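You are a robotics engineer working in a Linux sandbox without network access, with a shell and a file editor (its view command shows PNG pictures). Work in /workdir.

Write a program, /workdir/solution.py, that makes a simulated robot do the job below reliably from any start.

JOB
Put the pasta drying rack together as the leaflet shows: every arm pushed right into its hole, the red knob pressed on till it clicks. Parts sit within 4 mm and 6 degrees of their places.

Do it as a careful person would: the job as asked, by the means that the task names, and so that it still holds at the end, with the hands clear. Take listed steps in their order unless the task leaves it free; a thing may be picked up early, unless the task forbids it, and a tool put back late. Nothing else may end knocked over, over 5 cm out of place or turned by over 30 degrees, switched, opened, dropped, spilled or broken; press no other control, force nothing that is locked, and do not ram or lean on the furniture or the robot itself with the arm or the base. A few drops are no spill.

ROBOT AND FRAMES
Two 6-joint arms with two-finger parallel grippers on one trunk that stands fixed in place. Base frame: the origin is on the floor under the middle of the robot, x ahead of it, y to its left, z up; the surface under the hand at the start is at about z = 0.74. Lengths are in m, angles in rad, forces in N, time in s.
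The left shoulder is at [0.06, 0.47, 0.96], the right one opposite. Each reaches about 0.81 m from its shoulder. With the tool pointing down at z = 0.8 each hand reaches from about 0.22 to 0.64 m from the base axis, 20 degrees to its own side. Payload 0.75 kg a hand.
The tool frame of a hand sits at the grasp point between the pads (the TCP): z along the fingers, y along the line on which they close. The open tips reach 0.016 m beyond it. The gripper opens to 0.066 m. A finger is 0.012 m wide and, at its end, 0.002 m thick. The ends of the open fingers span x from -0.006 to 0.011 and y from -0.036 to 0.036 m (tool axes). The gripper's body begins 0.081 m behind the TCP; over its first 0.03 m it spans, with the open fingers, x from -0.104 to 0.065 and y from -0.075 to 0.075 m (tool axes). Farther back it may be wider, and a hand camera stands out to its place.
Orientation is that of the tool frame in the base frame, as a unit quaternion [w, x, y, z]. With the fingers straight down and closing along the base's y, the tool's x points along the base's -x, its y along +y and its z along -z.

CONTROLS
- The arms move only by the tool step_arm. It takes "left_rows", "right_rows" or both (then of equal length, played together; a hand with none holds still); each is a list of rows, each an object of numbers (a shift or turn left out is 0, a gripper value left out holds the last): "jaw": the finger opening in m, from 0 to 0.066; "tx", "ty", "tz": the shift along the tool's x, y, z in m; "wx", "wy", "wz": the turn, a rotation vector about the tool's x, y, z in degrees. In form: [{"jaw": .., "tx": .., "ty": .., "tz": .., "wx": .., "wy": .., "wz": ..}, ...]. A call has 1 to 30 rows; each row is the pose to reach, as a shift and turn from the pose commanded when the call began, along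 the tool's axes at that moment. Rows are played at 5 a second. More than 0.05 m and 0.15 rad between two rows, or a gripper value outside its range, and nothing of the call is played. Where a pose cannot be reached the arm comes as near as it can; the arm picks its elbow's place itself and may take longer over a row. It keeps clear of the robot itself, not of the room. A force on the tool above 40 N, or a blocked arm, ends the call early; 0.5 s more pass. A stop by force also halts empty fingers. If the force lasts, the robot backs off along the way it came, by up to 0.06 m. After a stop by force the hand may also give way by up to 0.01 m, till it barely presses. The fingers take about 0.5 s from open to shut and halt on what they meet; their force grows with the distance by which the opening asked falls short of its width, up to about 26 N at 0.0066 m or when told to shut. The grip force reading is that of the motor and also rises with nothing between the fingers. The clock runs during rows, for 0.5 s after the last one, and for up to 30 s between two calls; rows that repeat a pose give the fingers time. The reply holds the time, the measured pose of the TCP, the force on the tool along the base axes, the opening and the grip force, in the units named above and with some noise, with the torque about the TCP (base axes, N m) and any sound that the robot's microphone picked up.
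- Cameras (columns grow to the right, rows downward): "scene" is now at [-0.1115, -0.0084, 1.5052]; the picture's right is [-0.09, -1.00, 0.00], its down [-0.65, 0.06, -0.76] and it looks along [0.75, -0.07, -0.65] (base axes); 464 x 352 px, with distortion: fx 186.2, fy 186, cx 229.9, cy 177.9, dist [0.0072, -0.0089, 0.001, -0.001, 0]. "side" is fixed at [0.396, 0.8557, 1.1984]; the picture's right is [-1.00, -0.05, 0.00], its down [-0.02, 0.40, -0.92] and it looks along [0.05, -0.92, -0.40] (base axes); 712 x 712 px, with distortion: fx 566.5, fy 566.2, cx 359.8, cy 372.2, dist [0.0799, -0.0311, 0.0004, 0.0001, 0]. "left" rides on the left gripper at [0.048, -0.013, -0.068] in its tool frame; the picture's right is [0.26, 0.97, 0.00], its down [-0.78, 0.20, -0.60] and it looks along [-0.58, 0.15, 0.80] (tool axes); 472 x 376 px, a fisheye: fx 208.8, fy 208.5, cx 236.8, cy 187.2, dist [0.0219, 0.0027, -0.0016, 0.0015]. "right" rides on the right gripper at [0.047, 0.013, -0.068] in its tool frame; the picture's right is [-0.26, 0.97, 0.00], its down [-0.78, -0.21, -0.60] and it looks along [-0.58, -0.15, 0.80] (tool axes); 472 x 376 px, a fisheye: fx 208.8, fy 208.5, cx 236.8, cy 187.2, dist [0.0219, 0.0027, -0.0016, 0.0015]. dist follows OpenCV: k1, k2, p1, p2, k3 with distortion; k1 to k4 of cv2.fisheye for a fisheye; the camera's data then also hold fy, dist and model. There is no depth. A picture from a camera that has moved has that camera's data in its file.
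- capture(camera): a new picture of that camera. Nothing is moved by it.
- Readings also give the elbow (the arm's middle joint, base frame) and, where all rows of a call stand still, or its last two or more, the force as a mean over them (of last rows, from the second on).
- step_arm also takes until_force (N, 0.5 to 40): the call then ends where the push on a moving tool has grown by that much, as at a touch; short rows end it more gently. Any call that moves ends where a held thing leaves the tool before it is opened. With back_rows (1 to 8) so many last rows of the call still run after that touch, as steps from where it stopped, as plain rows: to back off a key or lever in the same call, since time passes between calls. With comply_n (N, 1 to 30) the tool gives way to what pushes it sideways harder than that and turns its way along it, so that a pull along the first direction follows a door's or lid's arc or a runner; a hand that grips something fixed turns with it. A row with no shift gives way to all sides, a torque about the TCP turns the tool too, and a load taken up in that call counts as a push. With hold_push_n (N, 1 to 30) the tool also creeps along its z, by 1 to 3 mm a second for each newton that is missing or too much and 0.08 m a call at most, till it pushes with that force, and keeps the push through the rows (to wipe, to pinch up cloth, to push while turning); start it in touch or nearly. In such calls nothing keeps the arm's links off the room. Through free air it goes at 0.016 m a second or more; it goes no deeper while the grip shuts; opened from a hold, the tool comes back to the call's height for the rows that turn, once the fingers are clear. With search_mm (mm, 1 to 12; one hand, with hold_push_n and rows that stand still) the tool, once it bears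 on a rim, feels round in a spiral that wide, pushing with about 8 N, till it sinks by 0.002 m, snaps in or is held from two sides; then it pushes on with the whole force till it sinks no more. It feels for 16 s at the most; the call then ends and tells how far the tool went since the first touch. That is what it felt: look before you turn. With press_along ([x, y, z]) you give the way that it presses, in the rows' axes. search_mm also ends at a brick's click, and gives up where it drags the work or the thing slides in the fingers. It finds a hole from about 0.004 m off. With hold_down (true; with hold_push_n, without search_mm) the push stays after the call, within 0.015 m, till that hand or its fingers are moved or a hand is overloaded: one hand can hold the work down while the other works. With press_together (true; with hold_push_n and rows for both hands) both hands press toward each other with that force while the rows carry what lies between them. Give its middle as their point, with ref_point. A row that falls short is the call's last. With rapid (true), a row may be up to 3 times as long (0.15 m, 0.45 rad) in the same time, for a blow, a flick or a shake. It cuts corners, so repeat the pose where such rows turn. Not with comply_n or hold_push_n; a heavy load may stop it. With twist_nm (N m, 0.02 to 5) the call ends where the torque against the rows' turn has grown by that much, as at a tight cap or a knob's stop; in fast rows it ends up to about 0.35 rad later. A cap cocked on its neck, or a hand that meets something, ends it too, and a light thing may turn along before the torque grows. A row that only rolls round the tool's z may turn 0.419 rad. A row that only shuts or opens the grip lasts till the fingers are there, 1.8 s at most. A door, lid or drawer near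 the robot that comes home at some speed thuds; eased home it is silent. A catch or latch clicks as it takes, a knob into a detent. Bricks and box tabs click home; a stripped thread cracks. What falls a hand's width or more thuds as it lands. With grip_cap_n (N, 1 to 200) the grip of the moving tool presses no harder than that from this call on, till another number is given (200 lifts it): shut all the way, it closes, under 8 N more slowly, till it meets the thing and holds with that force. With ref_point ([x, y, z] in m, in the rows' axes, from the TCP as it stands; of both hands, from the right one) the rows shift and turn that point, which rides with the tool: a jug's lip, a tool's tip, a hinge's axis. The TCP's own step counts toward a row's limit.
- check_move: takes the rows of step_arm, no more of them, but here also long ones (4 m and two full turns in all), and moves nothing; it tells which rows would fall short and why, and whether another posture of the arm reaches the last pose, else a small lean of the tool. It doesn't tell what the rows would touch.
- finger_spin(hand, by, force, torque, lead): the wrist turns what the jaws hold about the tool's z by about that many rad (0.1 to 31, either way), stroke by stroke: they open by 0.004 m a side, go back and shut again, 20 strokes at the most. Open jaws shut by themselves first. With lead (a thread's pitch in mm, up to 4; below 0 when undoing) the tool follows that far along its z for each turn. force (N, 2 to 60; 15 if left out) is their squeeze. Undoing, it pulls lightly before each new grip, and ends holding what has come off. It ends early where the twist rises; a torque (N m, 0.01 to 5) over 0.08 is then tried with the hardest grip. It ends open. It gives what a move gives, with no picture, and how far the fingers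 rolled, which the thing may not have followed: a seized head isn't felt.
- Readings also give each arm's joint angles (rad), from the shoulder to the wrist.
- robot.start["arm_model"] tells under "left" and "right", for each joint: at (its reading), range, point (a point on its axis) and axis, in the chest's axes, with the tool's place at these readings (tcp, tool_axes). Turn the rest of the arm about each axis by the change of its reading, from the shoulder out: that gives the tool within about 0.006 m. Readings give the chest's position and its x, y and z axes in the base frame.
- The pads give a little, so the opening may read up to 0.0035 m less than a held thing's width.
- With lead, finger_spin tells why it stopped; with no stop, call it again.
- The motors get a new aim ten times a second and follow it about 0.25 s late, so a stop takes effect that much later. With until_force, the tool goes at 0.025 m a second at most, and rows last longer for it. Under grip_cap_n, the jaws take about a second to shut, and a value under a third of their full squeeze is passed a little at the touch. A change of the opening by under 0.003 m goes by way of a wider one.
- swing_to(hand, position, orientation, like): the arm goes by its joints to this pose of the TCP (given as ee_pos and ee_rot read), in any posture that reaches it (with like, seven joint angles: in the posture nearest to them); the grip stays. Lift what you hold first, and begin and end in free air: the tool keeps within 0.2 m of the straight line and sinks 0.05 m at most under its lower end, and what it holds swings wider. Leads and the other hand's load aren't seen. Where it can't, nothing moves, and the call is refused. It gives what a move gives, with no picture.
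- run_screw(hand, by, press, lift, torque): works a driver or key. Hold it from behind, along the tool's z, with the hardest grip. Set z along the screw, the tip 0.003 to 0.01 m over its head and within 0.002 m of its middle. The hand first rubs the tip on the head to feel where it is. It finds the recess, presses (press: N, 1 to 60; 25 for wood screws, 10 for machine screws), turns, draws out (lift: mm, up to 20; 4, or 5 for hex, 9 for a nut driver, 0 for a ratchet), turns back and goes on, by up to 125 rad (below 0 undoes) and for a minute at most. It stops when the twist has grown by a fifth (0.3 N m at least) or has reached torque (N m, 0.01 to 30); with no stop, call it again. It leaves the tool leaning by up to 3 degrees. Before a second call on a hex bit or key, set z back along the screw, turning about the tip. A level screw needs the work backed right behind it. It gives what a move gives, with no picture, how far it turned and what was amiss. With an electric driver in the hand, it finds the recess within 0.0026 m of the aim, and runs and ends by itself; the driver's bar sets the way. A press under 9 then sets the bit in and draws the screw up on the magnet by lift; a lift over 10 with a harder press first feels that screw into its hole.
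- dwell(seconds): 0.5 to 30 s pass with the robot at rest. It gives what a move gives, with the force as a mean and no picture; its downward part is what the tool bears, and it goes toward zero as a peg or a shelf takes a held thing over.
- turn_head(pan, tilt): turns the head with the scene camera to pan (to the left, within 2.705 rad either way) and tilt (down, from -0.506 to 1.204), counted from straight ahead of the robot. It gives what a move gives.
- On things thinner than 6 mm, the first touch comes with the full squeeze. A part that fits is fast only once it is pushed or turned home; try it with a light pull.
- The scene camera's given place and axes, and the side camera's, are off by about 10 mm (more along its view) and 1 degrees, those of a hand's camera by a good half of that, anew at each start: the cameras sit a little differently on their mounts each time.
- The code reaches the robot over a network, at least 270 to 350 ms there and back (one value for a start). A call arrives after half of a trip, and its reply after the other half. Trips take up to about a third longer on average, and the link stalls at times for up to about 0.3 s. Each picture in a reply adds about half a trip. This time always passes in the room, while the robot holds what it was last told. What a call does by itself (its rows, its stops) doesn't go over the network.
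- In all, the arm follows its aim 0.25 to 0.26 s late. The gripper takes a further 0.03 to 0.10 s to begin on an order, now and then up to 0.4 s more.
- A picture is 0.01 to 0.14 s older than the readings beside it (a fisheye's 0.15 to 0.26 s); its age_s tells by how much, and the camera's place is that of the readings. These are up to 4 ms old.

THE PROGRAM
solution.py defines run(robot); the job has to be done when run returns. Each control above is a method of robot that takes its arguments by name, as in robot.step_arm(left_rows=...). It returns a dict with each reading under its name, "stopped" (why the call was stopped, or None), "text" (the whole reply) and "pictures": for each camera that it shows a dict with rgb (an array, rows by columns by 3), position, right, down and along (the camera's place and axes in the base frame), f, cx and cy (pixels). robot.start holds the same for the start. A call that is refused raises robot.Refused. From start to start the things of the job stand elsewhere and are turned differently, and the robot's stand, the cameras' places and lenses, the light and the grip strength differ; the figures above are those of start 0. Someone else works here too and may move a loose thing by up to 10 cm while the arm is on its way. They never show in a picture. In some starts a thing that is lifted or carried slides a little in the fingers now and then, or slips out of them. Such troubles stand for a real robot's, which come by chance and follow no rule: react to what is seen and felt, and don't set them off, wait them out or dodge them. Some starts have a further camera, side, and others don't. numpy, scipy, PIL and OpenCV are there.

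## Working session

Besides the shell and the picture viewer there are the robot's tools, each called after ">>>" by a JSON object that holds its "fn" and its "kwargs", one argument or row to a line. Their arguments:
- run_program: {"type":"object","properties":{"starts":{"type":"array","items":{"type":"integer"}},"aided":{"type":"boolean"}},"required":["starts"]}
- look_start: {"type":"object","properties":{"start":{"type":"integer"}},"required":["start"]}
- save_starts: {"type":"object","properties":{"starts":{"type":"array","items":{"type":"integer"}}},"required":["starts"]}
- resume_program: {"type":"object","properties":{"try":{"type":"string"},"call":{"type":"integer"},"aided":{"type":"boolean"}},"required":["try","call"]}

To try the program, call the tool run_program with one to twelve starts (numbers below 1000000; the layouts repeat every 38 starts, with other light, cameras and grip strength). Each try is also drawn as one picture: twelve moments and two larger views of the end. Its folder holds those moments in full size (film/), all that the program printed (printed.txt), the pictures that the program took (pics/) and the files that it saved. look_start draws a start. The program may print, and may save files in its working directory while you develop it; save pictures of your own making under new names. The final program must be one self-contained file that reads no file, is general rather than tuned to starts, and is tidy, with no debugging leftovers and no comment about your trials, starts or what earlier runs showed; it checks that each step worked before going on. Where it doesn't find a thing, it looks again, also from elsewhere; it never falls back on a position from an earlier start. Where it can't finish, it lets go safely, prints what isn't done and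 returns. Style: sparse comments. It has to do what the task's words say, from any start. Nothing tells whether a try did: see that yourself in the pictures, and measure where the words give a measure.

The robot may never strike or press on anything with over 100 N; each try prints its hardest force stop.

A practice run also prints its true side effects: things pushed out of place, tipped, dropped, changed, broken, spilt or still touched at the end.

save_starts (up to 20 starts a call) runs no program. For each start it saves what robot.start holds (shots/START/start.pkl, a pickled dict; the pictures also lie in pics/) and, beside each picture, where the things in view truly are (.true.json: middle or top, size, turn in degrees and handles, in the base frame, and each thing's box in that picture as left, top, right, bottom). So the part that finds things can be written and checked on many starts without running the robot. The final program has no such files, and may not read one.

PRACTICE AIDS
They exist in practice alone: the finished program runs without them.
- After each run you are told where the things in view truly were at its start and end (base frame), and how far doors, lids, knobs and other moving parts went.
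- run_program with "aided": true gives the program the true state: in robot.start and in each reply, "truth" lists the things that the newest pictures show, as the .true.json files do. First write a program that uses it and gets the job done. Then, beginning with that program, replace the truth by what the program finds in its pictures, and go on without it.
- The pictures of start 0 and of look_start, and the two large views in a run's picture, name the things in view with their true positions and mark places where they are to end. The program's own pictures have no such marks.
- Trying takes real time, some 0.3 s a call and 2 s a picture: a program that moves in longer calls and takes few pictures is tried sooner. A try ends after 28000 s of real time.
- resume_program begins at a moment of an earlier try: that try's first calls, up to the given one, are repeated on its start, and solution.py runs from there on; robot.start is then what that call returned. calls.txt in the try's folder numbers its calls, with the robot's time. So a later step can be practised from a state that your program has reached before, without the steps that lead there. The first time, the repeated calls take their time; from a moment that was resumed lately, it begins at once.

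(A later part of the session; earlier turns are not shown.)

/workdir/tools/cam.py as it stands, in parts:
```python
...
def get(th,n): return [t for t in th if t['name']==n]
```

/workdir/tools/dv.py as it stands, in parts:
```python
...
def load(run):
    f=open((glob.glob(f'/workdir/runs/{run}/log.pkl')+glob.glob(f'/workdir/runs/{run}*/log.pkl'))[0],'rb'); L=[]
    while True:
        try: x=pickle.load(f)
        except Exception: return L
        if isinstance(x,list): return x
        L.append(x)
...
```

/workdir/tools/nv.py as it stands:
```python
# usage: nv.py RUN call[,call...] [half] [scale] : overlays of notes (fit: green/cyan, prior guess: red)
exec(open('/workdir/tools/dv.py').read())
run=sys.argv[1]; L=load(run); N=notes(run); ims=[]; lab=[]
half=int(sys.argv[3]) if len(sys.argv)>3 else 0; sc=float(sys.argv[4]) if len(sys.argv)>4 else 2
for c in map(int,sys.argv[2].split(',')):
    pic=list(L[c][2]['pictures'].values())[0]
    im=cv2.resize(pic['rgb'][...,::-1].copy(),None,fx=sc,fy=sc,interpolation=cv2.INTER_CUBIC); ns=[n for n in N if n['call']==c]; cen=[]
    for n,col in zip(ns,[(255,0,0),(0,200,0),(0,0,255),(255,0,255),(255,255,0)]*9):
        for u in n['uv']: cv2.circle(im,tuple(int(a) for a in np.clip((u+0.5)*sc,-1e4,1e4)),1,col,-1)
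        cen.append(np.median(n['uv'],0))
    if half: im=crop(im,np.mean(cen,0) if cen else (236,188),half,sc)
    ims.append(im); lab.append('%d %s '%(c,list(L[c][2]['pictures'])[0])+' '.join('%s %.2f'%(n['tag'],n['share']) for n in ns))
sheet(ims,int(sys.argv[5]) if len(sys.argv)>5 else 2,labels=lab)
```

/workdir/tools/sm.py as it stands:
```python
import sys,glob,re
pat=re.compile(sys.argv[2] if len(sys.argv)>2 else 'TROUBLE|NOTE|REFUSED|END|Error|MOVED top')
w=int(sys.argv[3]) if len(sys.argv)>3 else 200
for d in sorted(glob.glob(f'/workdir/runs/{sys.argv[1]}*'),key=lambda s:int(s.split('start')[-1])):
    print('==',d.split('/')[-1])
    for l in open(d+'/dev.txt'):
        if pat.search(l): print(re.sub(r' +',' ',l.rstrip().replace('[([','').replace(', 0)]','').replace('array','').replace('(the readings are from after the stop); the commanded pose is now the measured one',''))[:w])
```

>>> {"fn": "run_program", "kwargs": {
  "starts": [50,51,52,53,54,55,56,57,58,59,60,61],
  "aided": true
}}

```text
start 50: the program ran to its end; ended at 672 s after 465 calls; force stops 0; side effects: none; picture: runs/042_start50/film.png
truly, at the start (base frame, m): rack foot middle [0.521, -0.049, 0.753], turned -148.0 degrees; rack post middle [0.321, 0.152, 0.862], turned -175.0 degrees; drying arm middle [0.299, 0.28, 0.77], turned -90.0 degrees; drying arm middle [0.301, -0.32, 0.77], turned -90.0 degrees; drying arm middle [0.347, 0.28, 0.77], turned -90.0 degrees; drying arm middle [0.349, -0.32, 0.77], turned -90.0 degrees; drying arm middle [0.395, 0.28, 0.77], turned -90.0 degrees; drying arm middle [0.397, -0.32, 0.77], turned -90.0 degrees; drying arm middle [0.443, 0.28, 0.77], turned -90.0 degrees; drying arm middle [0.445, -0.32, 0.77], turned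 -90.0 degrees; top knob middle [0.51, -0.308, 0.773], turned -61.0 degrees; drying board middle [0.425, 0.28, 0.756], turned -90.0 degrees; drying board middle [0.425, -0.32, 0.754], turned -90.0 degrees
truly, at the end (base frame, m): rack foot middle [0.452, -0.001, 0.753], turned -53.0 degrees; rack post middle [0.452, -0.001, 0.867], turned -142.0 degrees; drying arm middle [0.399, -0.04, 0.848], turned -143.0 degrees; drying arm middle [0.301, -0.32, 0.77], turned -90.0 degrees; drying arm middle [0.41, 0.05, 0.881], turned 130.0 degrees; drying arm middle [0.349, -0.32, 0.77], turned -90.0 degrees; drying arm middle [0.395, 0.28, 0.77], turned -90.0 degrees; drying arm middle [0.397, -0.32, 0.77], turned -90.0 degrees; drying arm middle [0.443, 0.28, 0.77], turned -90.0 degrees; drying arm middle [0.519, -0.007, 0.865], turned -5.0 degrees; top knob middle [0.499, -0.359, 0.767], turned -35.0 degrees; drying board middle [0.426, -0.32, 0.754], turned -90.0 degrees
CRASH Trouble('the arm is out of reach')

start 51: the program ran to its end; ended at 1028 s after 714 calls; force stops 0; side effects: none; picture: runs/042_start51/film.png
truly, at the start (base frame, m): rack foot middle [0.393, -0.024, 0.753], turned -31.0 degrees; rack post middle [0.665, 0.286, 0.862], turned 45.0 degrees; drying arm middle [0.325, 0.347, 0.77], turned -99.0 degrees; drying arm middle [0.333, -0.249, 0.77], turned -93.0 degrees; drying arm middle [0.372, 0.339, 0.77], turned -99.0 degrees; drying arm middle [0.381, -0.252, 0.77], turned -93.0 degrees; drying arm middle [0.42, 0.331, 0.77], turned -99.0 degrees; drying arm middle [0.429, -0.255, 0.77], turned -93.0 degrees; drying arm middle [0.467, 0.323, 0.77], turned -99.0 degrees; drying arm middle [0.477, -0.257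, 0.77], turned -93.0 degrees; top knob middle [0.579, -0.31, 0.773], turned 151.0 degrees; drying board middle [0.449, 0.326, 0.756], turned -99.0 degrees; drying board middle [0.457, -0.256, 0.754], turned -93.0 degrees
truly, at the end (base frame, m): rack foot middle [0.471, -0.002, 0.753], turned -76.0 degrees; rack post middle [0.471, -0.002, 0.867], turned 14.0 degrees; drying arm middle [0.486, -0.067, 0.881], turned -77.0 degrees; drying arm middle [0.414, 0.031, 0.865], turned -30.0 degrees; drying arm middle [0.457, 0.062, 0.947], turned 103.0 degrees; drying arm middle [0.504, 0.056, 0.898], turned -119.0 degrees; drying arm middle [0.408, -0.019, 0.914], turned -165.0 degrees; drying arm middle [0.529, -0.035, 0.931], turned 150.0 degrees; drying arm middle [0.536, 0.013, 0.848], turned -167.0 degrees; drying arm middle [0.437, -0.059, 0.964], turned -121.0 degrees; top knob middle [0.471, -0.002, 1.0], turned -119.0 degrees; drying board middle [0.45, 0.326, 0.756], turned -99.0 degrees; drying board middle [0.46, -0.256, 0.754], turned -93.0 degrees

start 52: the program ran to its end; ended at 1076 s after 780 calls; force stops 0; side effects: none; picture: runs/042_start52/film.png
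truly, at the start (base frame, m): rack foot middle [0.485, 0.095, 0.753], turned -169.0 degrees; rack post middle [0.626, 0.096, 0.862], turned -144.0 degrees; drying arm middle [0.364, 0.319, 0.77], turned -89.0 degrees; drying arm middle [0.369, -0.206, 0.77], turned -114.0 degrees; drying arm middle [0.412, 0.321, 0.77], turned -89.0 degrees; drying arm middle [0.413, -0.226, 0.77], turned -114.0 degrees; drying arm middle [0.46, 0.322, 0.77], turned -89.0 degrees; drying arm middle [0.456, -0.245, 0.77], turned -114.0 degrees; drying arm middle [0.508, 0.323, 0.77], turned -89.0 degrees; drying arm middle [0.5, -0.265, 0.77], turned -114.0 degrees; top knob middle [0.576, -0.239, 0.773], turned -103.0 degrees; drying board middle [0.49, 0.323, 0.756], turned -89.0 degrees; drying board middle [0.482, -0.257, 0.754], turned -114.0 degrees
truly, at the end (base frame, m): rack foot middle [0.462, 0.008, 0.753], turned 151.0 degrees; rack post middle [0.462, 0.008, 0.867], turned -118.0 degrees; drying arm middle [0.525, 0.028, 0.865], turned 18.0 degrees; drying arm middle [0.43, -0.051, 0.848], turned 62.0 degrees; drying arm middle [0.482, -0.055, 0.898], turned -73.0 degrees; drying arm middle [0.403, 0.039, 0.881], turned -28.0 degrees; drying arm middle [0.445, 0.072, 0.964], turned 105.0 degrees; drying arm middle [0.521, -0.022, 0.947], turned -27.0 degrees; drying arm middle [0.399, -0.011, 0.931], turned 17.0 degrees; drying arm middle [0.493, 0.066, 0.914], turned 61.0 degrees; top knob middle [0.462, 0.008, 1.0], turned -28.0 degrees; drying board middle [0.488, 0.323, 0.756], turned -88.0 degrees

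start 53: the program ran to its end; ended at 1165 s after 809 calls; force stops 0; side effects: none; picture: runs/042_start53/film.png
truly, at the start (base frame, m): rack foot middle [0.479, 0.022, 0.753], turned 157.0 degrees; rack post middle [0.612, 0.259, 0.862], turned 71.0 degrees; drying arm middle [0.282, 0.263, 0.77], turned -89.0 degrees; drying arm middle [0.283, -0.27, 0.77], turned -103.0 degrees; drying arm middle [0.33, 0.264, 0.77], turned -89.0 degrees; drying arm middle [0.33, -0.281, 0.77], turned -103.0 degrees; drying arm middle [0.378, 0.264, 0.77], turned -89.0 degrees; drying arm middle [0.377, -0.291, 0.77], turned -103.0 degrees; drying arm middle [0.426, 0.265, 0.77], turned -89.0 degrees; drying arm middle [0.424, -0.302, 0.77], turned -103.0 degrees; top knob middle [0.52, -0.386, 0.773], turned 158.0 degrees; drying board middle [0.408, 0.265, 0.756], turned -89.0 degrees; drying board middle [0.404, -0.297, 0.754], turned -103.0 degrees
truly, at the end (base frame, m): rack foot middle [0.458, -0.006, 0.753], turned 101.0 degrees; rack post middle [0.458, -0.006, 0.867], turned 11.0 degrees; drying arm middle [0.523, 0.007, 0.848], turned 12.0 degrees; drying arm middle [0.403, 0.031, 0.865], turned -34.0 degrees; drying arm middle [0.472, -0.071, 0.881], turned -77.0 degrees; drying arm middle [0.495, 0.049, 0.898], turned -124.0 degrees; drying arm middle [0.446, 0.059, 0.947], turned 100.0 degrees; drying arm middle [0.514, -0.042, 0.931], turned 147.0 degrees; drying arm middle [0.393, -0.021, 0.914], turned -167.0 degrees; drying arm middle [0.422, -0.062, 0.964], turned 57.0 degrees; top knob middle [0.458, -0.006, 1.0], turned 95.0 degrees; drying board middle [0.405, -0.297, 0.754], turned -103.0 degrees; drying board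 middle [0.408, 0.265, 0.756], turned -89.0 degrees

start 54: the program ran to its end; ended at 1175 s after 795 calls; force stops 0; side effects: none; picture: runs/042_start54/film.png
truly, at the start (base frame, m): rack foot middle [0.571, 0.067, 0.753], turned -16.0 degrees; rack post middle [0.365, 0.076, 0.862], turned -67.0 degrees; drying arm middle [0.352, 0.333, 0.77], turned -97.0 degrees; drying arm middle [0.337, -0.251, 0.77], turned -92.0 degrees; drying arm middle [0.4, 0.327, 0.77], turned -97.0 degrees; drying arm middle [0.385, -0.252, 0.77], turned -92.0 degrees; drying arm middle [0.447, 0.32, 0.77], turned -97.0 degrees; drying arm middle [0.433, -0.254, 0.77], turned -92.0 degrees; drying arm middle [0.495, 0.314, 0.77], turned -97.0 degrees; drying arm middle [0.481, -0.255, 0.77], turned -92.0 degrees; top knob middle [0.657, -0.296, 0.761], turned 121.0 degrees; drying board middle [0.461, -0.254, 0.754], turned -92.0 degrees; drying board middle [0.477, 0.317, 0.756], turned -97.0 degrees
truly, at the end (base frame, m): rack foot middle [0.464, -0.014, 0.753], turned -50.0 degrees; rack post middle [0.464, -0.015, 0.867], turned -140.0 degrees; drying arm middle [0.398, -0.008, 0.931], turned 174.0 degrees; drying arm middle [0.415, -0.059, 0.848], turned 42.0 degrees; drying arm middle [0.468, 0.052, 0.964], turned 87.0 degrees; drying arm middle [0.423, 0.037, 0.881], turned -52.0 degrees; drying arm middle [0.46, -0.081, 0.897], turned 86.0 degrees; drying arm middle [0.516, 0.027, 0.914], turned -141.0 degrees; drying arm middle [0.531, -0.019, 0.865], turned -3.0 degrees; drying arm middle [0.507, -0.066, 0.947], turned -50.0 degrees; top knob middle [0.464, -0.015, 1.0], turned 134.0 degrees; drying board middle [0.477, 0.317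, 0.756], turned -97.0 degrees; drying board middle [0.463, -0.254, 0.754], turned -91.0 degrees

start 55: the program ran to its end; ended at 2173 s after 1452 calls; force stops 0; side effects: none; picture: runs/042_start55/film.png
truly, at the start (base frame, m): rack foot middle [0.488, 0.038, 0.753], turned 69.0 degrees; rack post middle [0.328, 0.193, 0.862], turned -165.0 degrees; drying arm middle [0.28, 0.336, 0.77], turned -82.0 degrees; drying arm middle [0.301, -0.208, 0.77], turned -92.0 degrees; drying arm middle [0.327, 0.343, 0.77], turned -82.0 degrees; drying arm middle [0.349, -0.209, 0.77], turned -92.0 degrees; drying arm middle [0.375, 0.35, 0.77], turned -82.0 degrees; drying arm middle [0.397, -0.211, 0.77], turned -92.0 degrees; drying arm middle [0.422, 0.357, 0.77], turned -82.0 degrees; drying arm middle [0.445, -0.212, 0.77], turned -92.0 degrees; top knob middle [0.53, -0.225, 0.773], turned -118.0 degrees; drying board middle [0.405, 0.354, 0.756], turned -82.0 degrees; drying board middle [0.425, -0.212, 0.754], turned -92.0 degrees
truly, at the end (base frame, m): rack foot middle [0.449, 0.008, 0.753], turned 38.0 degrees; rack post middle [0.449, 0.008, 0.867], turned -142.0 degrees; drying arm middle [0.384, 0.017, 0.931], turned 172.0 degrees; drying arm middle [0.407, 0.061, 0.881], turned -51.0 degrees; drying arm middle [0.457, 0.074, 0.964], turned 84.0 degrees; drying arm middle [0.503, 0.047, 0.914], turned 36.0 degrees; drying arm middle [0.515, 0.0, 0.865], turned -8.0 degrees; drying arm middle [0.398, -0.034, 0.848], turned -140.0 degrees; drying arm middle [0.443, -0.058, 0.898], turned -96.0 degrees; drying arm middle [0.491, -0.044, 0.947], turned -51.0 degrees; top knob middle [0.449, 0.008, 1.0], turned -153.0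 degrees; drying board middle [0.403, 0.354, 0.756], turned -82.0 degrees; drying board middle [0.425, -0.212, 0.754], turned -92.0 degrees

start 56: the program ran to its end; ended at 997 s after 703 calls; force stops 0; side effects: none; picture: runs/042_start56/film.png
truly, at the start (base frame, m): rack foot middle [0.407, 0.098, 0.753], turned -53.0 degrees; rack post middle [0.301, 0.302, 0.862], turned 31.0 degrees; drying arm middle [0.349, 0.43, 0.77], turned -90.0 degrees; drying arm middle [0.357, -0.185, 0.77], turned -81.0 degrees; drying arm middle [0.397, 0.43, 0.77], turned -90.0 degrees; drying arm middle [0.404, -0.178, 0.77], turned -81.0 degrees; drying arm middle [0.445, 0.43, 0.77], turned -90.0 degrees; drying arm middle [0.452, -0.17, 0.77], turned -81.0 degrees; drying arm middle [0.493, 0.43, 0.77], turned -90.0 degrees; drying arm middle [0.499, -0.163, 0.77], turned -81.0 degrees; top knob middle [0.614, -0.176, 0.773], turned -35.0 degrees; drying board middle [0.479, -0.166, 0.754], turned -81.0 degrees; drying board middle [0.475, 0.43, 0.756], turned -90.0 degrees
truly, at the end (base frame, m): rack foot middle [0.452, 0.046, 0.753], turned -168.0 degrees; rack post middle [0.452, 0.046, 0.867], turned 12.0 degrees; drying arm middle [0.438, 0.11, 0.947], turned 102.0 degrees; drying arm middle [0.397, 0.083, 0.865], turned -34.0 degrees; drying arm middle [0.387, 0.032, 0.914], turned 12.0 degrees; drying arm middle [0.415, -0.009, 0.964], turned -124.0 degrees; drying arm middle [0.466, -0.019, 0.881], turned -78.0 degrees; drying arm middle [0.508, 0.01, 0.931], turned -32.0 degrees; drying arm middle [0.517, 0.059, 0.848], turned 11.0 degrees; drying arm middle [0.487, 0.103, 0.897], turned 59.0 degrees; top knob middle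 [0.452, 0.046, 1.0], turned 37.0 degrees; drying board middle [0.474, 0.43, 0.756], turned -90.0 degrees

start 57: the program ran to its end; ended at 1305 s after 886 calls; force stops 0; side effects: none; picture: runs/042_start57/film.png
truly, at the start (base frame, m): rack foot middle [0.369, 0.049, 0.753], turned -135.0 degrees; rack post middle [0.612, 0.345, 0.862], turned -55.0 degrees; drying arm middle [0.292, 0.307, 0.77], turned -90.0 degrees; drying arm middle [0.299, -0.244, 0.77], turned -92.0 degrees; drying arm middle [0.34, 0.307, 0.77], turned -90.0 degrees; drying arm middle [0.347, -0.246, 0.77], turned -92.0 degrees; drying arm middle [0.388, 0.307, 0.77], turned -90.0 degrees; drying arm middle [0.395, -0.247, 0.77], turned -92.0 degrees; drying arm middle [0.436, 0.306, 0.77], turned -90.0 degrees; drying arm middle [0.443, -0.249, 0.77], turned -92.0 degrees; top knob middle [0.6, -0.281, 0.761], turned 13.0 degrees; drying board middle [0.419, 0.307, 0.756], turned -90.0 degrees; drying board middle [0.423, -0.249, 0.754], turned -92.0 degrees
truly, at the end (base frame, m): rack foot middle [0.453, -0.021, 0.753], turned -148.0 degrees; rack post middle [0.453, -0.021, 0.867], turned -148.0 degrees; drying arm middle [0.435, -0.088, 0.897], turned -105.0 degrees; drying arm middle [0.397, -0.056, 0.848], turned 32.0 degrees; drying arm middle [0.389, -0.006, 0.931], turned 167.0 degrees; drying arm middle [0.418, 0.035, 0.881], turned -58.0 degrees; drying arm middle [0.47, 0.043, 0.964], turned 76.0 degrees; drying arm middle [0.51, 0.013, 0.914], turned -149.0 degrees; drying arm middle [0.519, -0.038, 0.864], turned -15.0 degrees; drying arm middle [0.488, -0.081, 0.947], turned -60.0 degrees; top knob middle [0.453, -0.021, 1.0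], turned 76.0 degrees; drying board middle [0.418, 0.307, 0.756], turned -90.0 degrees; drying board middle [0.424, -0.249, 0.754], turned -92.0 degrees

start 58: the program ran to its end; ended at 999 s after 738 calls; force stops 0; side effects: none; picture: runs/042_start58/film.png
truly, at the start (base frame, m): rack foot middle [0.411, -0.084, 0.753], turned -13.0 degrees; rack post middle [0.529, 0.305, 0.874], turned -81.0 degrees; drying arm middle [0.349, 0.185, 0.77], turned -76.0 degrees; drying arm middle [0.358, -0.339, 0.77], turned -97.0 degrees; drying arm middle [0.396, 0.196, 0.77], turned -76.0 degrees; drying arm middle [0.405, -0.345, 0.77], turned -97.0 degrees; drying arm middle [0.442, 0.208, 0.77], turned -76.0 degrees; drying arm middle [0.453, -0.351, 0.77], turned -97.0 degrees; drying arm middle [0.489, 0.22, 0.77], turned -76.0 degrees; drying arm middle [0.5, -0.357, 0.77], turned -97.0 degrees; top knob middle [0.631, -0.31, 0.773], turned -115.0 degrees; drying board middle [0.471, 0.215, 0.756], turned -76.0 degrees; drying board middle [0.481, -0.354, 0.754], turned -97.0 degrees
truly, at the end (base frame, m): rack foot middle [0.47, -0.034, 0.753], turned -40.0 degrees; rack post middle [0.47, -0.034, 0.867], turned -129.0 degrees; drying arm middle [0.536, -0.028, 0.865], turned -175.0 degrees; drying arm middle [0.428, -0.087, 0.848], turned 51.0 degrees; drying arm middle [0.461, 0.031, 0.964], turned 97.0 degrees; drying arm middle [0.417, 0.006, 0.881], turned -38.0 degrees; drying arm middle [0.403, -0.039, 0.93], turned 4.0 degrees; drying arm middle [0.512, 0.017, 0.914], turned -129.0 degrees; drying arm middle [0.474, -0.101, 0.898], turned 94.0 degrees; drying arm middle [0.522, -0.075, 0.947], turned 142.0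 degrees; top knob middle [0.47, -0.034, 1.0], turned -107.0 degrees; drying board middle [0.483, -0.354, 0.754], turned -97.0 degrees

start 59: the program ran to its end; ended at 1046 s after 773 calls; force stops 1, the hardest at 40 N; side effects: none; picture: runs/042_start59/film.png
truly, at the start (base frame, m): rack foot middle [0.49, 0.041, 0.753], turned 132.0 degrees; rack post middle [0.778, 0.252, 0.862], turned 8.0 degrees; drying arm middle [0.441, 0.308, 0.77], turned -85.0 degrees; drying arm middle [0.451, -0.27, 0.77], turned -90.0 degrees; drying arm middle [0.488, 0.312, 0.77], turned -85.0 degrees; drying arm middle [0.499, -0.27, 0.77], turned -90.0 degrees; drying arm middle [0.536, 0.316, 0.77], turned -85.0 degrees; drying arm middle [0.547, -0.27, 0.77], turned -90.0 degrees; drying arm middle [0.584, 0.321, 0.77], turned -85.0 degrees; drying arm middle [0.595, -0.27, 0.77], turned -90.0 degrees; top knob middle [0.739, -0.27, 0.761], turned -88.0 degrees; drying board middle [0.566, 0.319, 0.756], turned -85.0 degrees; drying board middle [0.575, -0.27, 0.754], turned -90.0 degrees
truly, at the end (base frame, m): rack foot middle [0.452, 0.0, 0.753], turned 58.0 degrees; rack post middle [0.452, 0.0, 0.867], turned -122.0 degrees; drying arm middle [0.516, 0.017, 0.865], turned 15.0 degrees; drying arm middle [0.417, -0.056, 0.848], turned 59.0 degrees; drying arm middle [0.387, -0.016, 0.93], turned -166.0 degrees; drying arm middle [0.485, 0.058, 0.914], turned 60.0 degrees; drying arm middle [0.466, -0.065, 0.898], turned 102.0 degrees; drying arm middle [0.396, 0.036, 0.881], turned 148.0 degrees; drying arm middle [0.437, 0.065, 0.964], turned -77.0 degrees; drying arm middle [0.508, -0.034, 0.947], turned -31.0 degrees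; top knob middle [0.452, 0.0, 1.0], turned -59.0 degrees

start 60: the program ran to its end; ended at 1043 s after 709 calls; force stops 0; side effects: none; picture: runs/042_start60/film.png
truly, at the start (base frame, m): rack foot middle [0.502, -0.023, 0.753], turned -55.0 degrees; rack post middle [0.492, 0.182, 0.862], turned 127.0 degrees; drying arm middle [0.33, 0.321, 0.77], turned -87.0 degrees; drying arm middle [0.351, -0.27, 0.77], turned -90.0 degrees; drying arm middle [0.378, 0.324, 0.77], turned -87.0 degrees; drying arm middle [0.399, -0.27, 0.77], turned -90.0 degrees; drying arm middle [0.426, 0.326, 0.77], turned -87.0 degrees; drying arm middle [0.447, -0.27, 0.77], turned -90.0 degrees; drying arm middle [0.474, 0.328, 0.77], turned -87.0 degrees; drying arm middle [0.495, -0.27, 0.77], turned -90.0 degrees; top knob middle [0.617, -0.266, 0.773], turned 28.0 degrees; drying board middle [0.456, 0.327, 0.756], turned -87.0 degrees; drying board middle [0.475, -0.27, 0.754], turned -90.0 degrees
truly, at the end (base frame, m): rack foot middle [0.462, 0.0, 0.753], turned -167.0 degrees; rack post middle [0.462, 0.0, 0.867], turned 13.0 degrees; drying arm middle [0.526, 0.016, 0.848], turned 15.0 degrees; drying arm middle [0.405, 0.034, 0.865], turned -31.0 degrees; drying arm middle [0.479, -0.064, 0.881], turned -75.0 degrees; drying arm middle [0.495, 0.057, 0.898], turned -120.0 degrees; drying arm middle [0.398, -0.018, 0.914], turned -165.0 degrees; drying arm middle [0.428, -0.058, 0.964], turned 60.0 degrees; drying arm middle [0.446, 0.064, 0.947], turned 104.0 degrees; drying arm middle [0.518, -0.035, 0.931], turned -32.0 degrees; top knob middle [0.462, 0.0, 1.0], turned 12.0 degrees; drying board middle [0.456, 0.327,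 0.756], turned -87.0 degrees; drying board middle [0.477, -0.27, 0.754], turned -90.0 degrees

start 61: the program ran to its end; ended at 3415 s after 2156 calls; force stops 0; side effects: none; picture: runs/042_start61/film.png
truly, at the start (base frame, m): rack foot middle [0.415, -0.066, 0.753], turned 38.0 degrees; rack post middle [0.656, -0.019, 0.862], turned -149.0 degrees; drying arm middle [0.312, 0.21, 0.77], turned -85.0 degrees; drying arm middle [0.372, -0.378, 0.77], turned -85.0 degrees; drying arm middle [0.359, 0.215, 0.77], turned -85.0 degrees; drying arm middle [0.42, -0.374, 0.77], turned -85.0 degrees; drying arm middle [0.407, 0.219, 0.77], turned -85.0 degrees; drying arm middle [0.467, -0.37, 0.77], turned -85.0 degrees; drying arm middle [0.455, 0.224, 0.77], turned -85.0 degrees; drying arm middle [0.515, -0.366, 0.77], turned -85.0 degrees; top knob middle [0.59, -0.293, 0.773], turned -101.0 degrees; drying board middle [0.437, 0.222, 0.756], turned -85.0 degrees; drying board middle [0.495, -0.367, 0.754], turned -85.0 degrees
truly, at the end (base frame, m): rack foot middle [0.426, -0.021, 0.753], turned -35.0 degrees; rack post middle [0.426, -0.021, 0.867], turned 56.0 degrees; drying arm middle [0.465, 0.035, 0.848], turned 55.0 degrees; drying arm middle [0.372, 0.018, 0.947], turned -36.0 degrees; drying arm middle [0.482, -0.057, 0.881], turned -33.0 degrees; drying arm middle [0.44, -0.086, 0.964], turned 102.0 degrees; drying arm middle [0.388, -0.075, 0.914], turned 55.0 degrees; drying arm middle [0.36, -0.032, 0.864], turned 9.0 degrees; drying arm middle [0.491, -0.008, 0.931], turned -169.0 degrees; drying arm middle [0.415, 0.044, 0.898], turned 100.0 degrees; top knob middle [0.426, -0.021, 1.0], turned -122.0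 degrees; drying board middle [0.497, -0.367, 0.754], turned -85.0 degrees
```

```bash
cd /workdir && python tools/sm.py 042 'TROUBLE|NOTE|REFUSED|END|Error|MOVED top|PUT BACK' 210 | grep -v "heard: snap"
```

```text
== 042_start50
 176 MOVED top knob [ 0.51 -0.308 0.773] [ 0.499 -0.359 0.768] 70
 183 TROUBLE Unseen("the held arm wasn't seen where it should be") [('set_dowel', 1610), ('insert_dowel', 1565), ('fetch_dowel', 1558), ('fetch', 1368), ('felt', 989), ('locate', 1725), ('locate', 975)]
 196 TROUBLE Unseen("the held arm wasn't seen where it should be") [('set_dowel', 1610), ('insert_dowel', 1568), ('enter', 1112), ('measure', 1042), ('felt', 989), ('locate', 1725), ('locate', 975)]
 211 TROUBLE Unseen("the held arm wasn't seen where it should be") [('set_dowel', 1610), ('insert_dowel', 1568), ('enter', 1112), ('measure', 1042), ('felt', 989), ('locate', 1725), ('locate', 975)]
 227 TROUBLE Unseen("the held arm wasn't seen where it should be") [('set_dowel', 1610), ('insert_dowel', 1568), ('enter', 1112), ('measure', 1042), ('felt', 989), ('locate', 1725), ('locate', 975)]
 238 PUT BACK
 398 TROUBLE Trouble('the arm is out of reach') [('set_dowel', 1610), ('insert_dowel', 1565), ('fetch_dowel', 1558), ('fetch', 1361)]
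 408 TROUBLE Trouble('the arm is out of reach') [('set_dowel', 1610), ('insert_dowel', 1565), ('fetch_dowel', 1558), ('fetch', 1361)]
 419 TROUBLE Trouble('the arm is out of reach') [('set_dowel', 1610), ('insert_dowel', 1565), ('fetch_dowel', 1558), ('fetch', 1361)]
 430 TROUBLE Trouble('the arm is out of reach') [('set_dowel', 1610), ('insert_dowel', 1565), ('fetch_dowel', 1558), ('fetch', 1361)]
 440 TROUBLE Trouble('the arm is out of reach') [('set_dowel', 1610), ('insert_dowel', 1565), ('fetch_dowel', 1558), ('fetch', 1361)]
 450 TROUBLE Trouble('the arm is out of reach') [('set_dowel', 1610), ('insert_dowel', 1565), ('fetch_dowel', 1558), ('fetch', 1361)]
 461 TROUBLE Trouble('the arm is out of reach') [('set_dowel', 1610), ('insert_dowel', 1565), ('fetch_dowel', 1558), ('fetch', 1361)]
 465 END real=738 {'step_arm': 297, 'swing_to': 236, 'turn_head': 0, 'capture': 141}
== 042_start51
 584 REFUSED swing_to it found no way there; nothing moved
 605 NOTE step_arm ['stopped in row 3 (left hand): the held thing left the tool; the commanded pose is now the measured one']
 713 END real=1147 {'step_arm': 504, 'swing_to': 286, 'turn_head': 1, 'capture': 255}
== 042_start52
 780 END real=1218 {'step_arm': 560, 'swing_to': 294, 'turn_head': 0, 'capture': 265}
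== 042_start53
 137 REFUSED swing_to it found no way there; nothing moved
 138 NOTE step_arm ['right hand out of reach, approached as far as the arm can: row 8 (row 8: the arm would meet the other arm; short by 0.022 m and 0.035 rad)']
 139 REFUSED swing_to it found no way there; nothing moved
 140 NOTE step_arm ['left hand out of reach, approached as far as the arm can: row 1 (row 1: the arm would meet the other arm; short by 0.006 m and 0.087 rad)']
 141 TROUBLE Trouble('the left arm was stopped on its way: None') [('set_dowel', 1610), ('insert_dowel', 1566), ('bring', 1418), ('travel', 870)]
 142 NOTE step_arm ['the left forearm leant on something, up to 21 N']
 143 NOTE step_arm ['the left forearm leant on something, up to 22 N']
 144 NOTE step_arm ['the left forearm leant on something, up to 22 N']
 460 NOTE step_arm ['stopped in row 7 (right hand): the held thing left the tool; the commanded pose is now the measured one']
 461 TROUBLE Trouble('the right arm was stopped: stopped in row 7 (right hand): the held thing left the tool; the commanded pose is now the measured one') [('set_dowel', 1611), ('seat_dowel', 1602), ('nudge', 8
 678 NOTE step_arm ['stopped in row 2 (left hand): the held thing left the tool; the commanded pose is now the measured one']
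 807 END real=1272 {'step_arm': 589, 'swing_to': 315, 'turn_head': 1, 'capture': 261}
== 042_start54
 411 TROUBLE Unseen("arm 5 wasn't seen in its hole") [('set_dowel', 1611), ('seat_dowel', 1595), ('g', 1710), ('gauge', 1580)]
 695 TROUBLE Trouble("the arm wouldn't go in") [('set_dowel', 1610), ('insert_dowel', 1568), ('enter', 1118)]
 795 END real=1342 {'step_arm': 626, 'swing_to': 322, 'turn_head': 1, 'capture': 279}
== 042_start55
 252 TROUBLE Trouble("the arm wouldn't go in") [('set_dowel', 1610), ('insert_dowel', 1568), ('enter', 1118)]
 452 TROUBLE Trouble("the rack wouldn't turn") [('set_dowel', 1610), ('insert_dowel', 1564), ('face', 1544)]
 649 TROUBLE Trouble("the rack wouldn't turn") [('set_dowel', 1610), ('insert_dowel', 1564), ('face', 1544)]
 848 TROUBLE Trouble("the rack wouldn't turn") [('set_dowel', 1610), ('insert_dowel', 1564), ('face', 1544)]
 859 PUT BACK
1452 END real=2193 {'step_arm': 1135, 'swing_to': 472, 'turn_head': 1, 'capture': 399}
== 042_start56
 703 END real=1145 {'step_arm': 513, 'swing_to': 285, 'turn_head': 1, 'capture': 247}
== 042_start57
 829 NOTE step_arm ['stopped in row 2 (left hand): the held thing left the tool; the commanded pose is now the measured one']
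 886 END real=1403 {'step_arm': 701, 'swing_to': 325, 'turn_head': 1, 'capture': 261}
== 042_start58
 738 END real=1260 {'step_arm': 600, 'swing_to': 299, 'turn_head': 0, 'capture': 264}
== 042_start59
 67 NOTE swing_to ['stopped (left hand): the force on the tool passed its limit at 40 N ']
 68 TROUBLE Trouble('the left arm was stopped on its way: stopped (left hand): the force on the tool passed its limit at 40 N ') [('set_post', 1484), ('bring', 1418), ('travel', 870)]
 549 NOTE step_arm ['stopped in row 2 (left hand): the held thing left the tool; the commanded pose is now the measured one']
 773 END real=1276 {'step_arm': 607, 'swing_to': 300, 'turn_head': 0, 'capture': 266}
== 042_start60
 709 END real=1235 {'step_arm': 554, 'swing_to': 325, 'turn_head': 1, 'capture': 260}
== 042_start61
 811 TROUBLE Trouble("the rack wouldn't turn") [('set_dowel', 1610), ('insert_dowel', 1565), ('fetch_dowel', 1557), ('face', 1544)]
1146 TROUBLE Trouble("the rack wouldn't turn") [('set_dowel', 1610), ('insert_dowel', 1565), ('fetch_dowel', 1557), ('face', 1544)]
1339 TROUBLE Trouble("the rack wouldn't turn") [('set_dowel', 1610), ('insert_dowel', 1565), ('fetch_dowel', 1557), ('face', 1544)]
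1584 TROUBLE Unseen("the rack wasn't seen where it should be") [('set_dowel', 1610), ('insert_dowel', 1565), ('fetch_dowel', 1557), ('face', 1542), ('g', 1710), ('turn_rack', 1524), ('see_rack', 1279), ('locate
1594 TROUBLE Trouble("the right arm can't reach") [('set_dowel', 1610), ('insert_dowel', 1565), ('fetch_dowel', 1557), ('face', 1542), ('g', 1710), ('turn_rack', 1513), ('slide', 816)]
1887 TROUBLE Unseen("the held arm wasn't seen where it should be") [('set_dowel', 1610), ('insert_dowel', 1568), ('enter', 1114), ('try_hole', 1095), ('align', 1088), ('measure', 1042), ('felt', 989), ('locate'
2156 END real=3082 {'step_arm': 1772, 'swing_to': 579, 'turn_head': 1, 'capture': 465}
```

```bash
cd /workdir && for s in 51 52 53 54 55 56 57 58 59 60 61; do grep SURVEY runs/042_start$s/dev.txt | tail -1 | sed 's/.*} {/{/'; done; awk '$1>=160 && $1<=250' runs/042_start50/dev.txt | cut -c1-200; python tools/nv.py 042_start50 174,176,178,183 0 1.6 2
```

```text
{0: 28.3, 1: 29.1, 2: 28.3, 3: 28.3, 4: 28.8, 5: 27.8, 6: 29.5, 7: 29.5}
{0: 27.9, 1: 28.9, 2: 28.4, 3: 28.9, 4: 29.2, 5: 29.2, 6: 28.8, 7: 28.8}
{0: 28.7, 1: 28.7, 2: 28.5, 3: 29.5, 4: 28.3, 5: 28.4, 6: 28.9, 7: 28.4}
{0: 28.9, 1: 27.9, 2: 28.7, 3: 29.1, 4: 27.9, 5: 28.4, 6: 28.9, 7: 27.7}
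{0: 28.9, 1: 28.4, 2: 28.0, 3: 28.6, 4: 28.4, 5: 29.2, 6: 28.2, 7: 28.2}
{0: 28.9, 1: 28.7, 2: 28.7, 3: 28.1, 4: 28.7, 5: 28.4, 6: 29.5, 7: 28.4}
{0: 29.0, 1: 26.8, 2: 29.0, 3: 25.6, 4: 28.6, 5: 29.0, 6: 25.5, 7: 28.8}
{0: 27.4, 1: 28.8, 2: 28.6, 3: 27.9, 4: 28.9, 5: 26.8, 6: 28.8, 7: 28.6}
{0: 29.0, 1: 28.8, 2: 28.4, 3: 28.7, 4: 29.1, 5: 28.1, 6: 29.5, 7: 28.3}
{0: 29.0, 1: 28.6, 2: 27.8, 3: 29.1, 4: 28.8, 5: 28.4, 6: 29.0, 7: 28.6}
{0: 27.6, 1: 28.1, 2: 28.4, 3: 28.1, 4: 29.0, 5: 28.7, 6: 28.4, 7: 28.5}
 163    see rack 0.68 2 [10.6 -6.3 -2.  -2.4 -2.8  0. ]
 163   gauge 0 30.1 {0: 28.6}
 163 STEP set_dowel (1,)
 169 SURVEY t=236 real=268 foot [ 0.472 -0.012] [([0.466, -0.002, 0.753], -160.0, 0)] {'arm': 7, 'knob': 1, 'post': 0} {0: 28.6}
 169   place [0.46 0.  ] [ 0.472 -0.012]
 173    see arm 0.92 2 [ 0.1 21.1 -5.8  3.9  0.8  1.6]
 176 MOVED top knob [ 0.51  -0.308  0.773] [ 0.499 -0.359  0.768] 70
 176    see arm 0.91 0 [ 0.3 -2.8 -2.2  0.  -0.1 -0.6]
 181   gripped right arm 0.0085 [-1.   0.  -0.7  0.2 -0.   0.1]
 183    see held arm 0.44 4 [ 1.3 -0.4  9.  -2.4 -5.   0. ]
 183 TROUBLE Unseen("the held arm wasn't seen where it should be") [('set_dowel', 1610), ('insert_dowel', 1565), ('fetch_dowel', 1558), ('fetch', 1368), ('felt', 989), ('locate', 1725), ('locate', 975
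 189 SURVEY t=266 real=300 foot [ 0.472 -0.012] [([0.466, -0.002, 0.753], -160.0, 0)] {'arm': 6, 'knob': 1, 'post': 0} {0: 28.6, 17: -355.1}
 189   place [0.46 0.  ] [ 0.472 -0.012]
 196    see held arm 0.46 4 [ 1.6 -0.5  9.6 -2.4 -4.2  0. ]
 196 TROUBLE Unseen("the held arm wasn't seen where it should be") [('set_dowel', 1610), ('insert_dowel', 1568), ('enter', 1112), ('measure', 1042), ('felt', 989), ('locate', 1725), ('locate', 975)]
 205 SURVEY t=293 real=332 foot [ 0.472 -0.012] [([0.466, -0.002, 0.753], -160.0, 0)] {'arm': 6, 'knob': 1, 'post': 0} {0: 28.6, 17: -356.1}
 205   place [0.46 0.  ] [ 0.472 -0.012]
 211    see held arm 0.43 4 [ 1.1 -0.5  8.6 -2.5 -4.4  0. ]
 211 TROUBLE Unseen("the held arm wasn't seen where it should be") [('set_dowel', 1610), ('insert_dowel', 1568), ('enter', 1112), ('measure', 1042), ('felt', 989), ('locate', 1725), ('locate', 975)]
 220 SURVEY t=318 real=361 foot [ 0.472 -0.012] [([0.466, -0.002, 0.753], -160.0, 0)] {'arm': 6, 'knob': 1, 'post': 0} {0: 28.6, 17: -355.1}
 220   place [0.46 0.  ] [ 0.472 -0.012]
 227    see held arm 0.48 5 [-5.6  0.3  8.8 -1.4  2.1 -0. ]
 227 TROUBLE Unseen("the held arm wasn't seen where it should be") [('set_dowel', 1610), ('insert_dowel', 1568), ('enter', 1112), ('measure', 1042), ('felt', 989), ('locate', 1725), ('locate', 975)]
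 238 PUT BACK
 244 SURVEY t=356 real=401 foot [ 0.472 -0.012] [([0.466, -0.002, 0.753], -160.0, 0)] {'arm': 7, 'knob': 1, 'post': 0} {0: 28.6}
 244   place [0.46 0.  ] [ 0.472 -0.012]
 247    see arm 0.93 2 [ 0.5 19.6 -5.1  4.4  0.7  1.5]
 250    see arm 0.96 0 [-0.4 -2.6 -1.9  0.1  0.  -0.5]Traceback (most recent call last):
  File "/workdir/tools/nv.py", line 6, in <module>
    pic=list(L[c][2]['pictures'].values())[0]
        ~~~~~~~~~~~~~~~~~~~~~~~~~~~~~~~~~~^^^
IndexError: list index out of range
```

View /workdir/tmp/a.png

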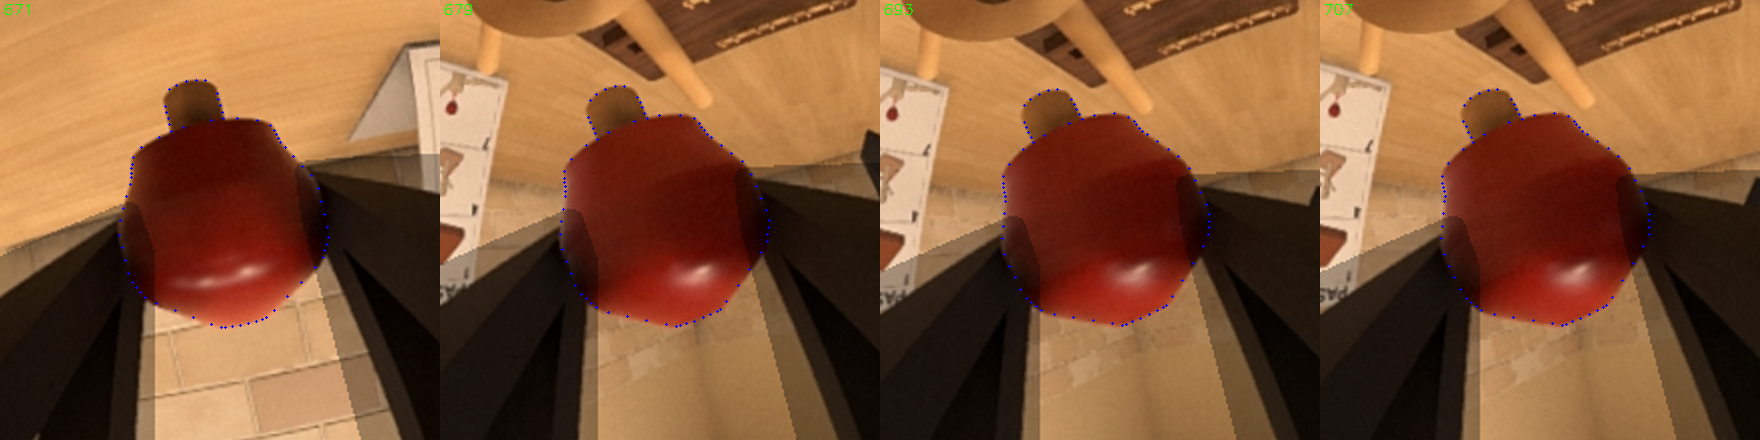

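```bash
cd /workdir && python tools/nv.py 042_start50 173,176,183,196 0 1.6 2; python - <<'E'
exec(open('/workdir/tools/dv.py').read())
L=load('042_start50')
for i in range(168,184):
    n,k,o=L[i]
    print(i,n,k.get('hand') or k.get('camera') or [a for a in k],o.get('right_ee_pos'),[(t['centre'],t['tilt']) for t in o.get('truth',[]) if t['name']=='top knob'])
E
```

```text
168 swing_to left [0.334, -0.4347, 1.1338] [([0.51, -0.308, 0.773], 0)]
169 capture scene None [([0.51, -0.308, 0.773], 0)]
170 swing_to right [0.4235, -0.3613, 1.0518] [([0.51, -0.308, 0.773], 0)]
171 swing_to right [0.4605, -0.2741, 0.9089] [([0.51, -0.308, 0.773], 0)]
172 step_arm ['right_rows', 'grip_cap_n'] [0.4615, -0.2736, 0.9091] [([0.51, -0.308, 0.773], 0)]
173 capture right None [([0.51, -0.308, 0.773], 0)]
174 swing_to right [0.4733, -0.2968, 0.983] [([0.51, -0.308, 0.773], 0)]
175 swing_to right [0.4419, -0.3247, 0.804] [([0.497, -0.365, 0.77], 90)]
176 capture right None [([0.499, -0.359, 0.768], 70)]
177 step_arm ['right_rows'] [0.4424, -0.3163, 0.7821] [([0.499, -0.359, 0.767], 70)]
178 capture right None [([0.499, -0.359, 0.767], 70)]
179 step_arm ['right_rows'] [0.4428, -0.3111, 0.7672] [([0.499, -0.359, 0.767], 70)]
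180 step_arm ['right_rows', 'grip_cap_n'] [0.4436, -0.3098, 0.7675] [([0.499, -0.359, 0.767], 70)]
181 step_arm ['right_rows', 'grip_cap_n'] [0.444, -0.3088, 0.7676] [([0.499, -0.359, 0.767], 70)]
182 step_arm ['right_rows'] [0.446, -0.3073, 0.8163] [([0.499, -0.359, 0.767], 70)]
183 capture right None [([0.499, -0.359, 0.767], 70)]
```

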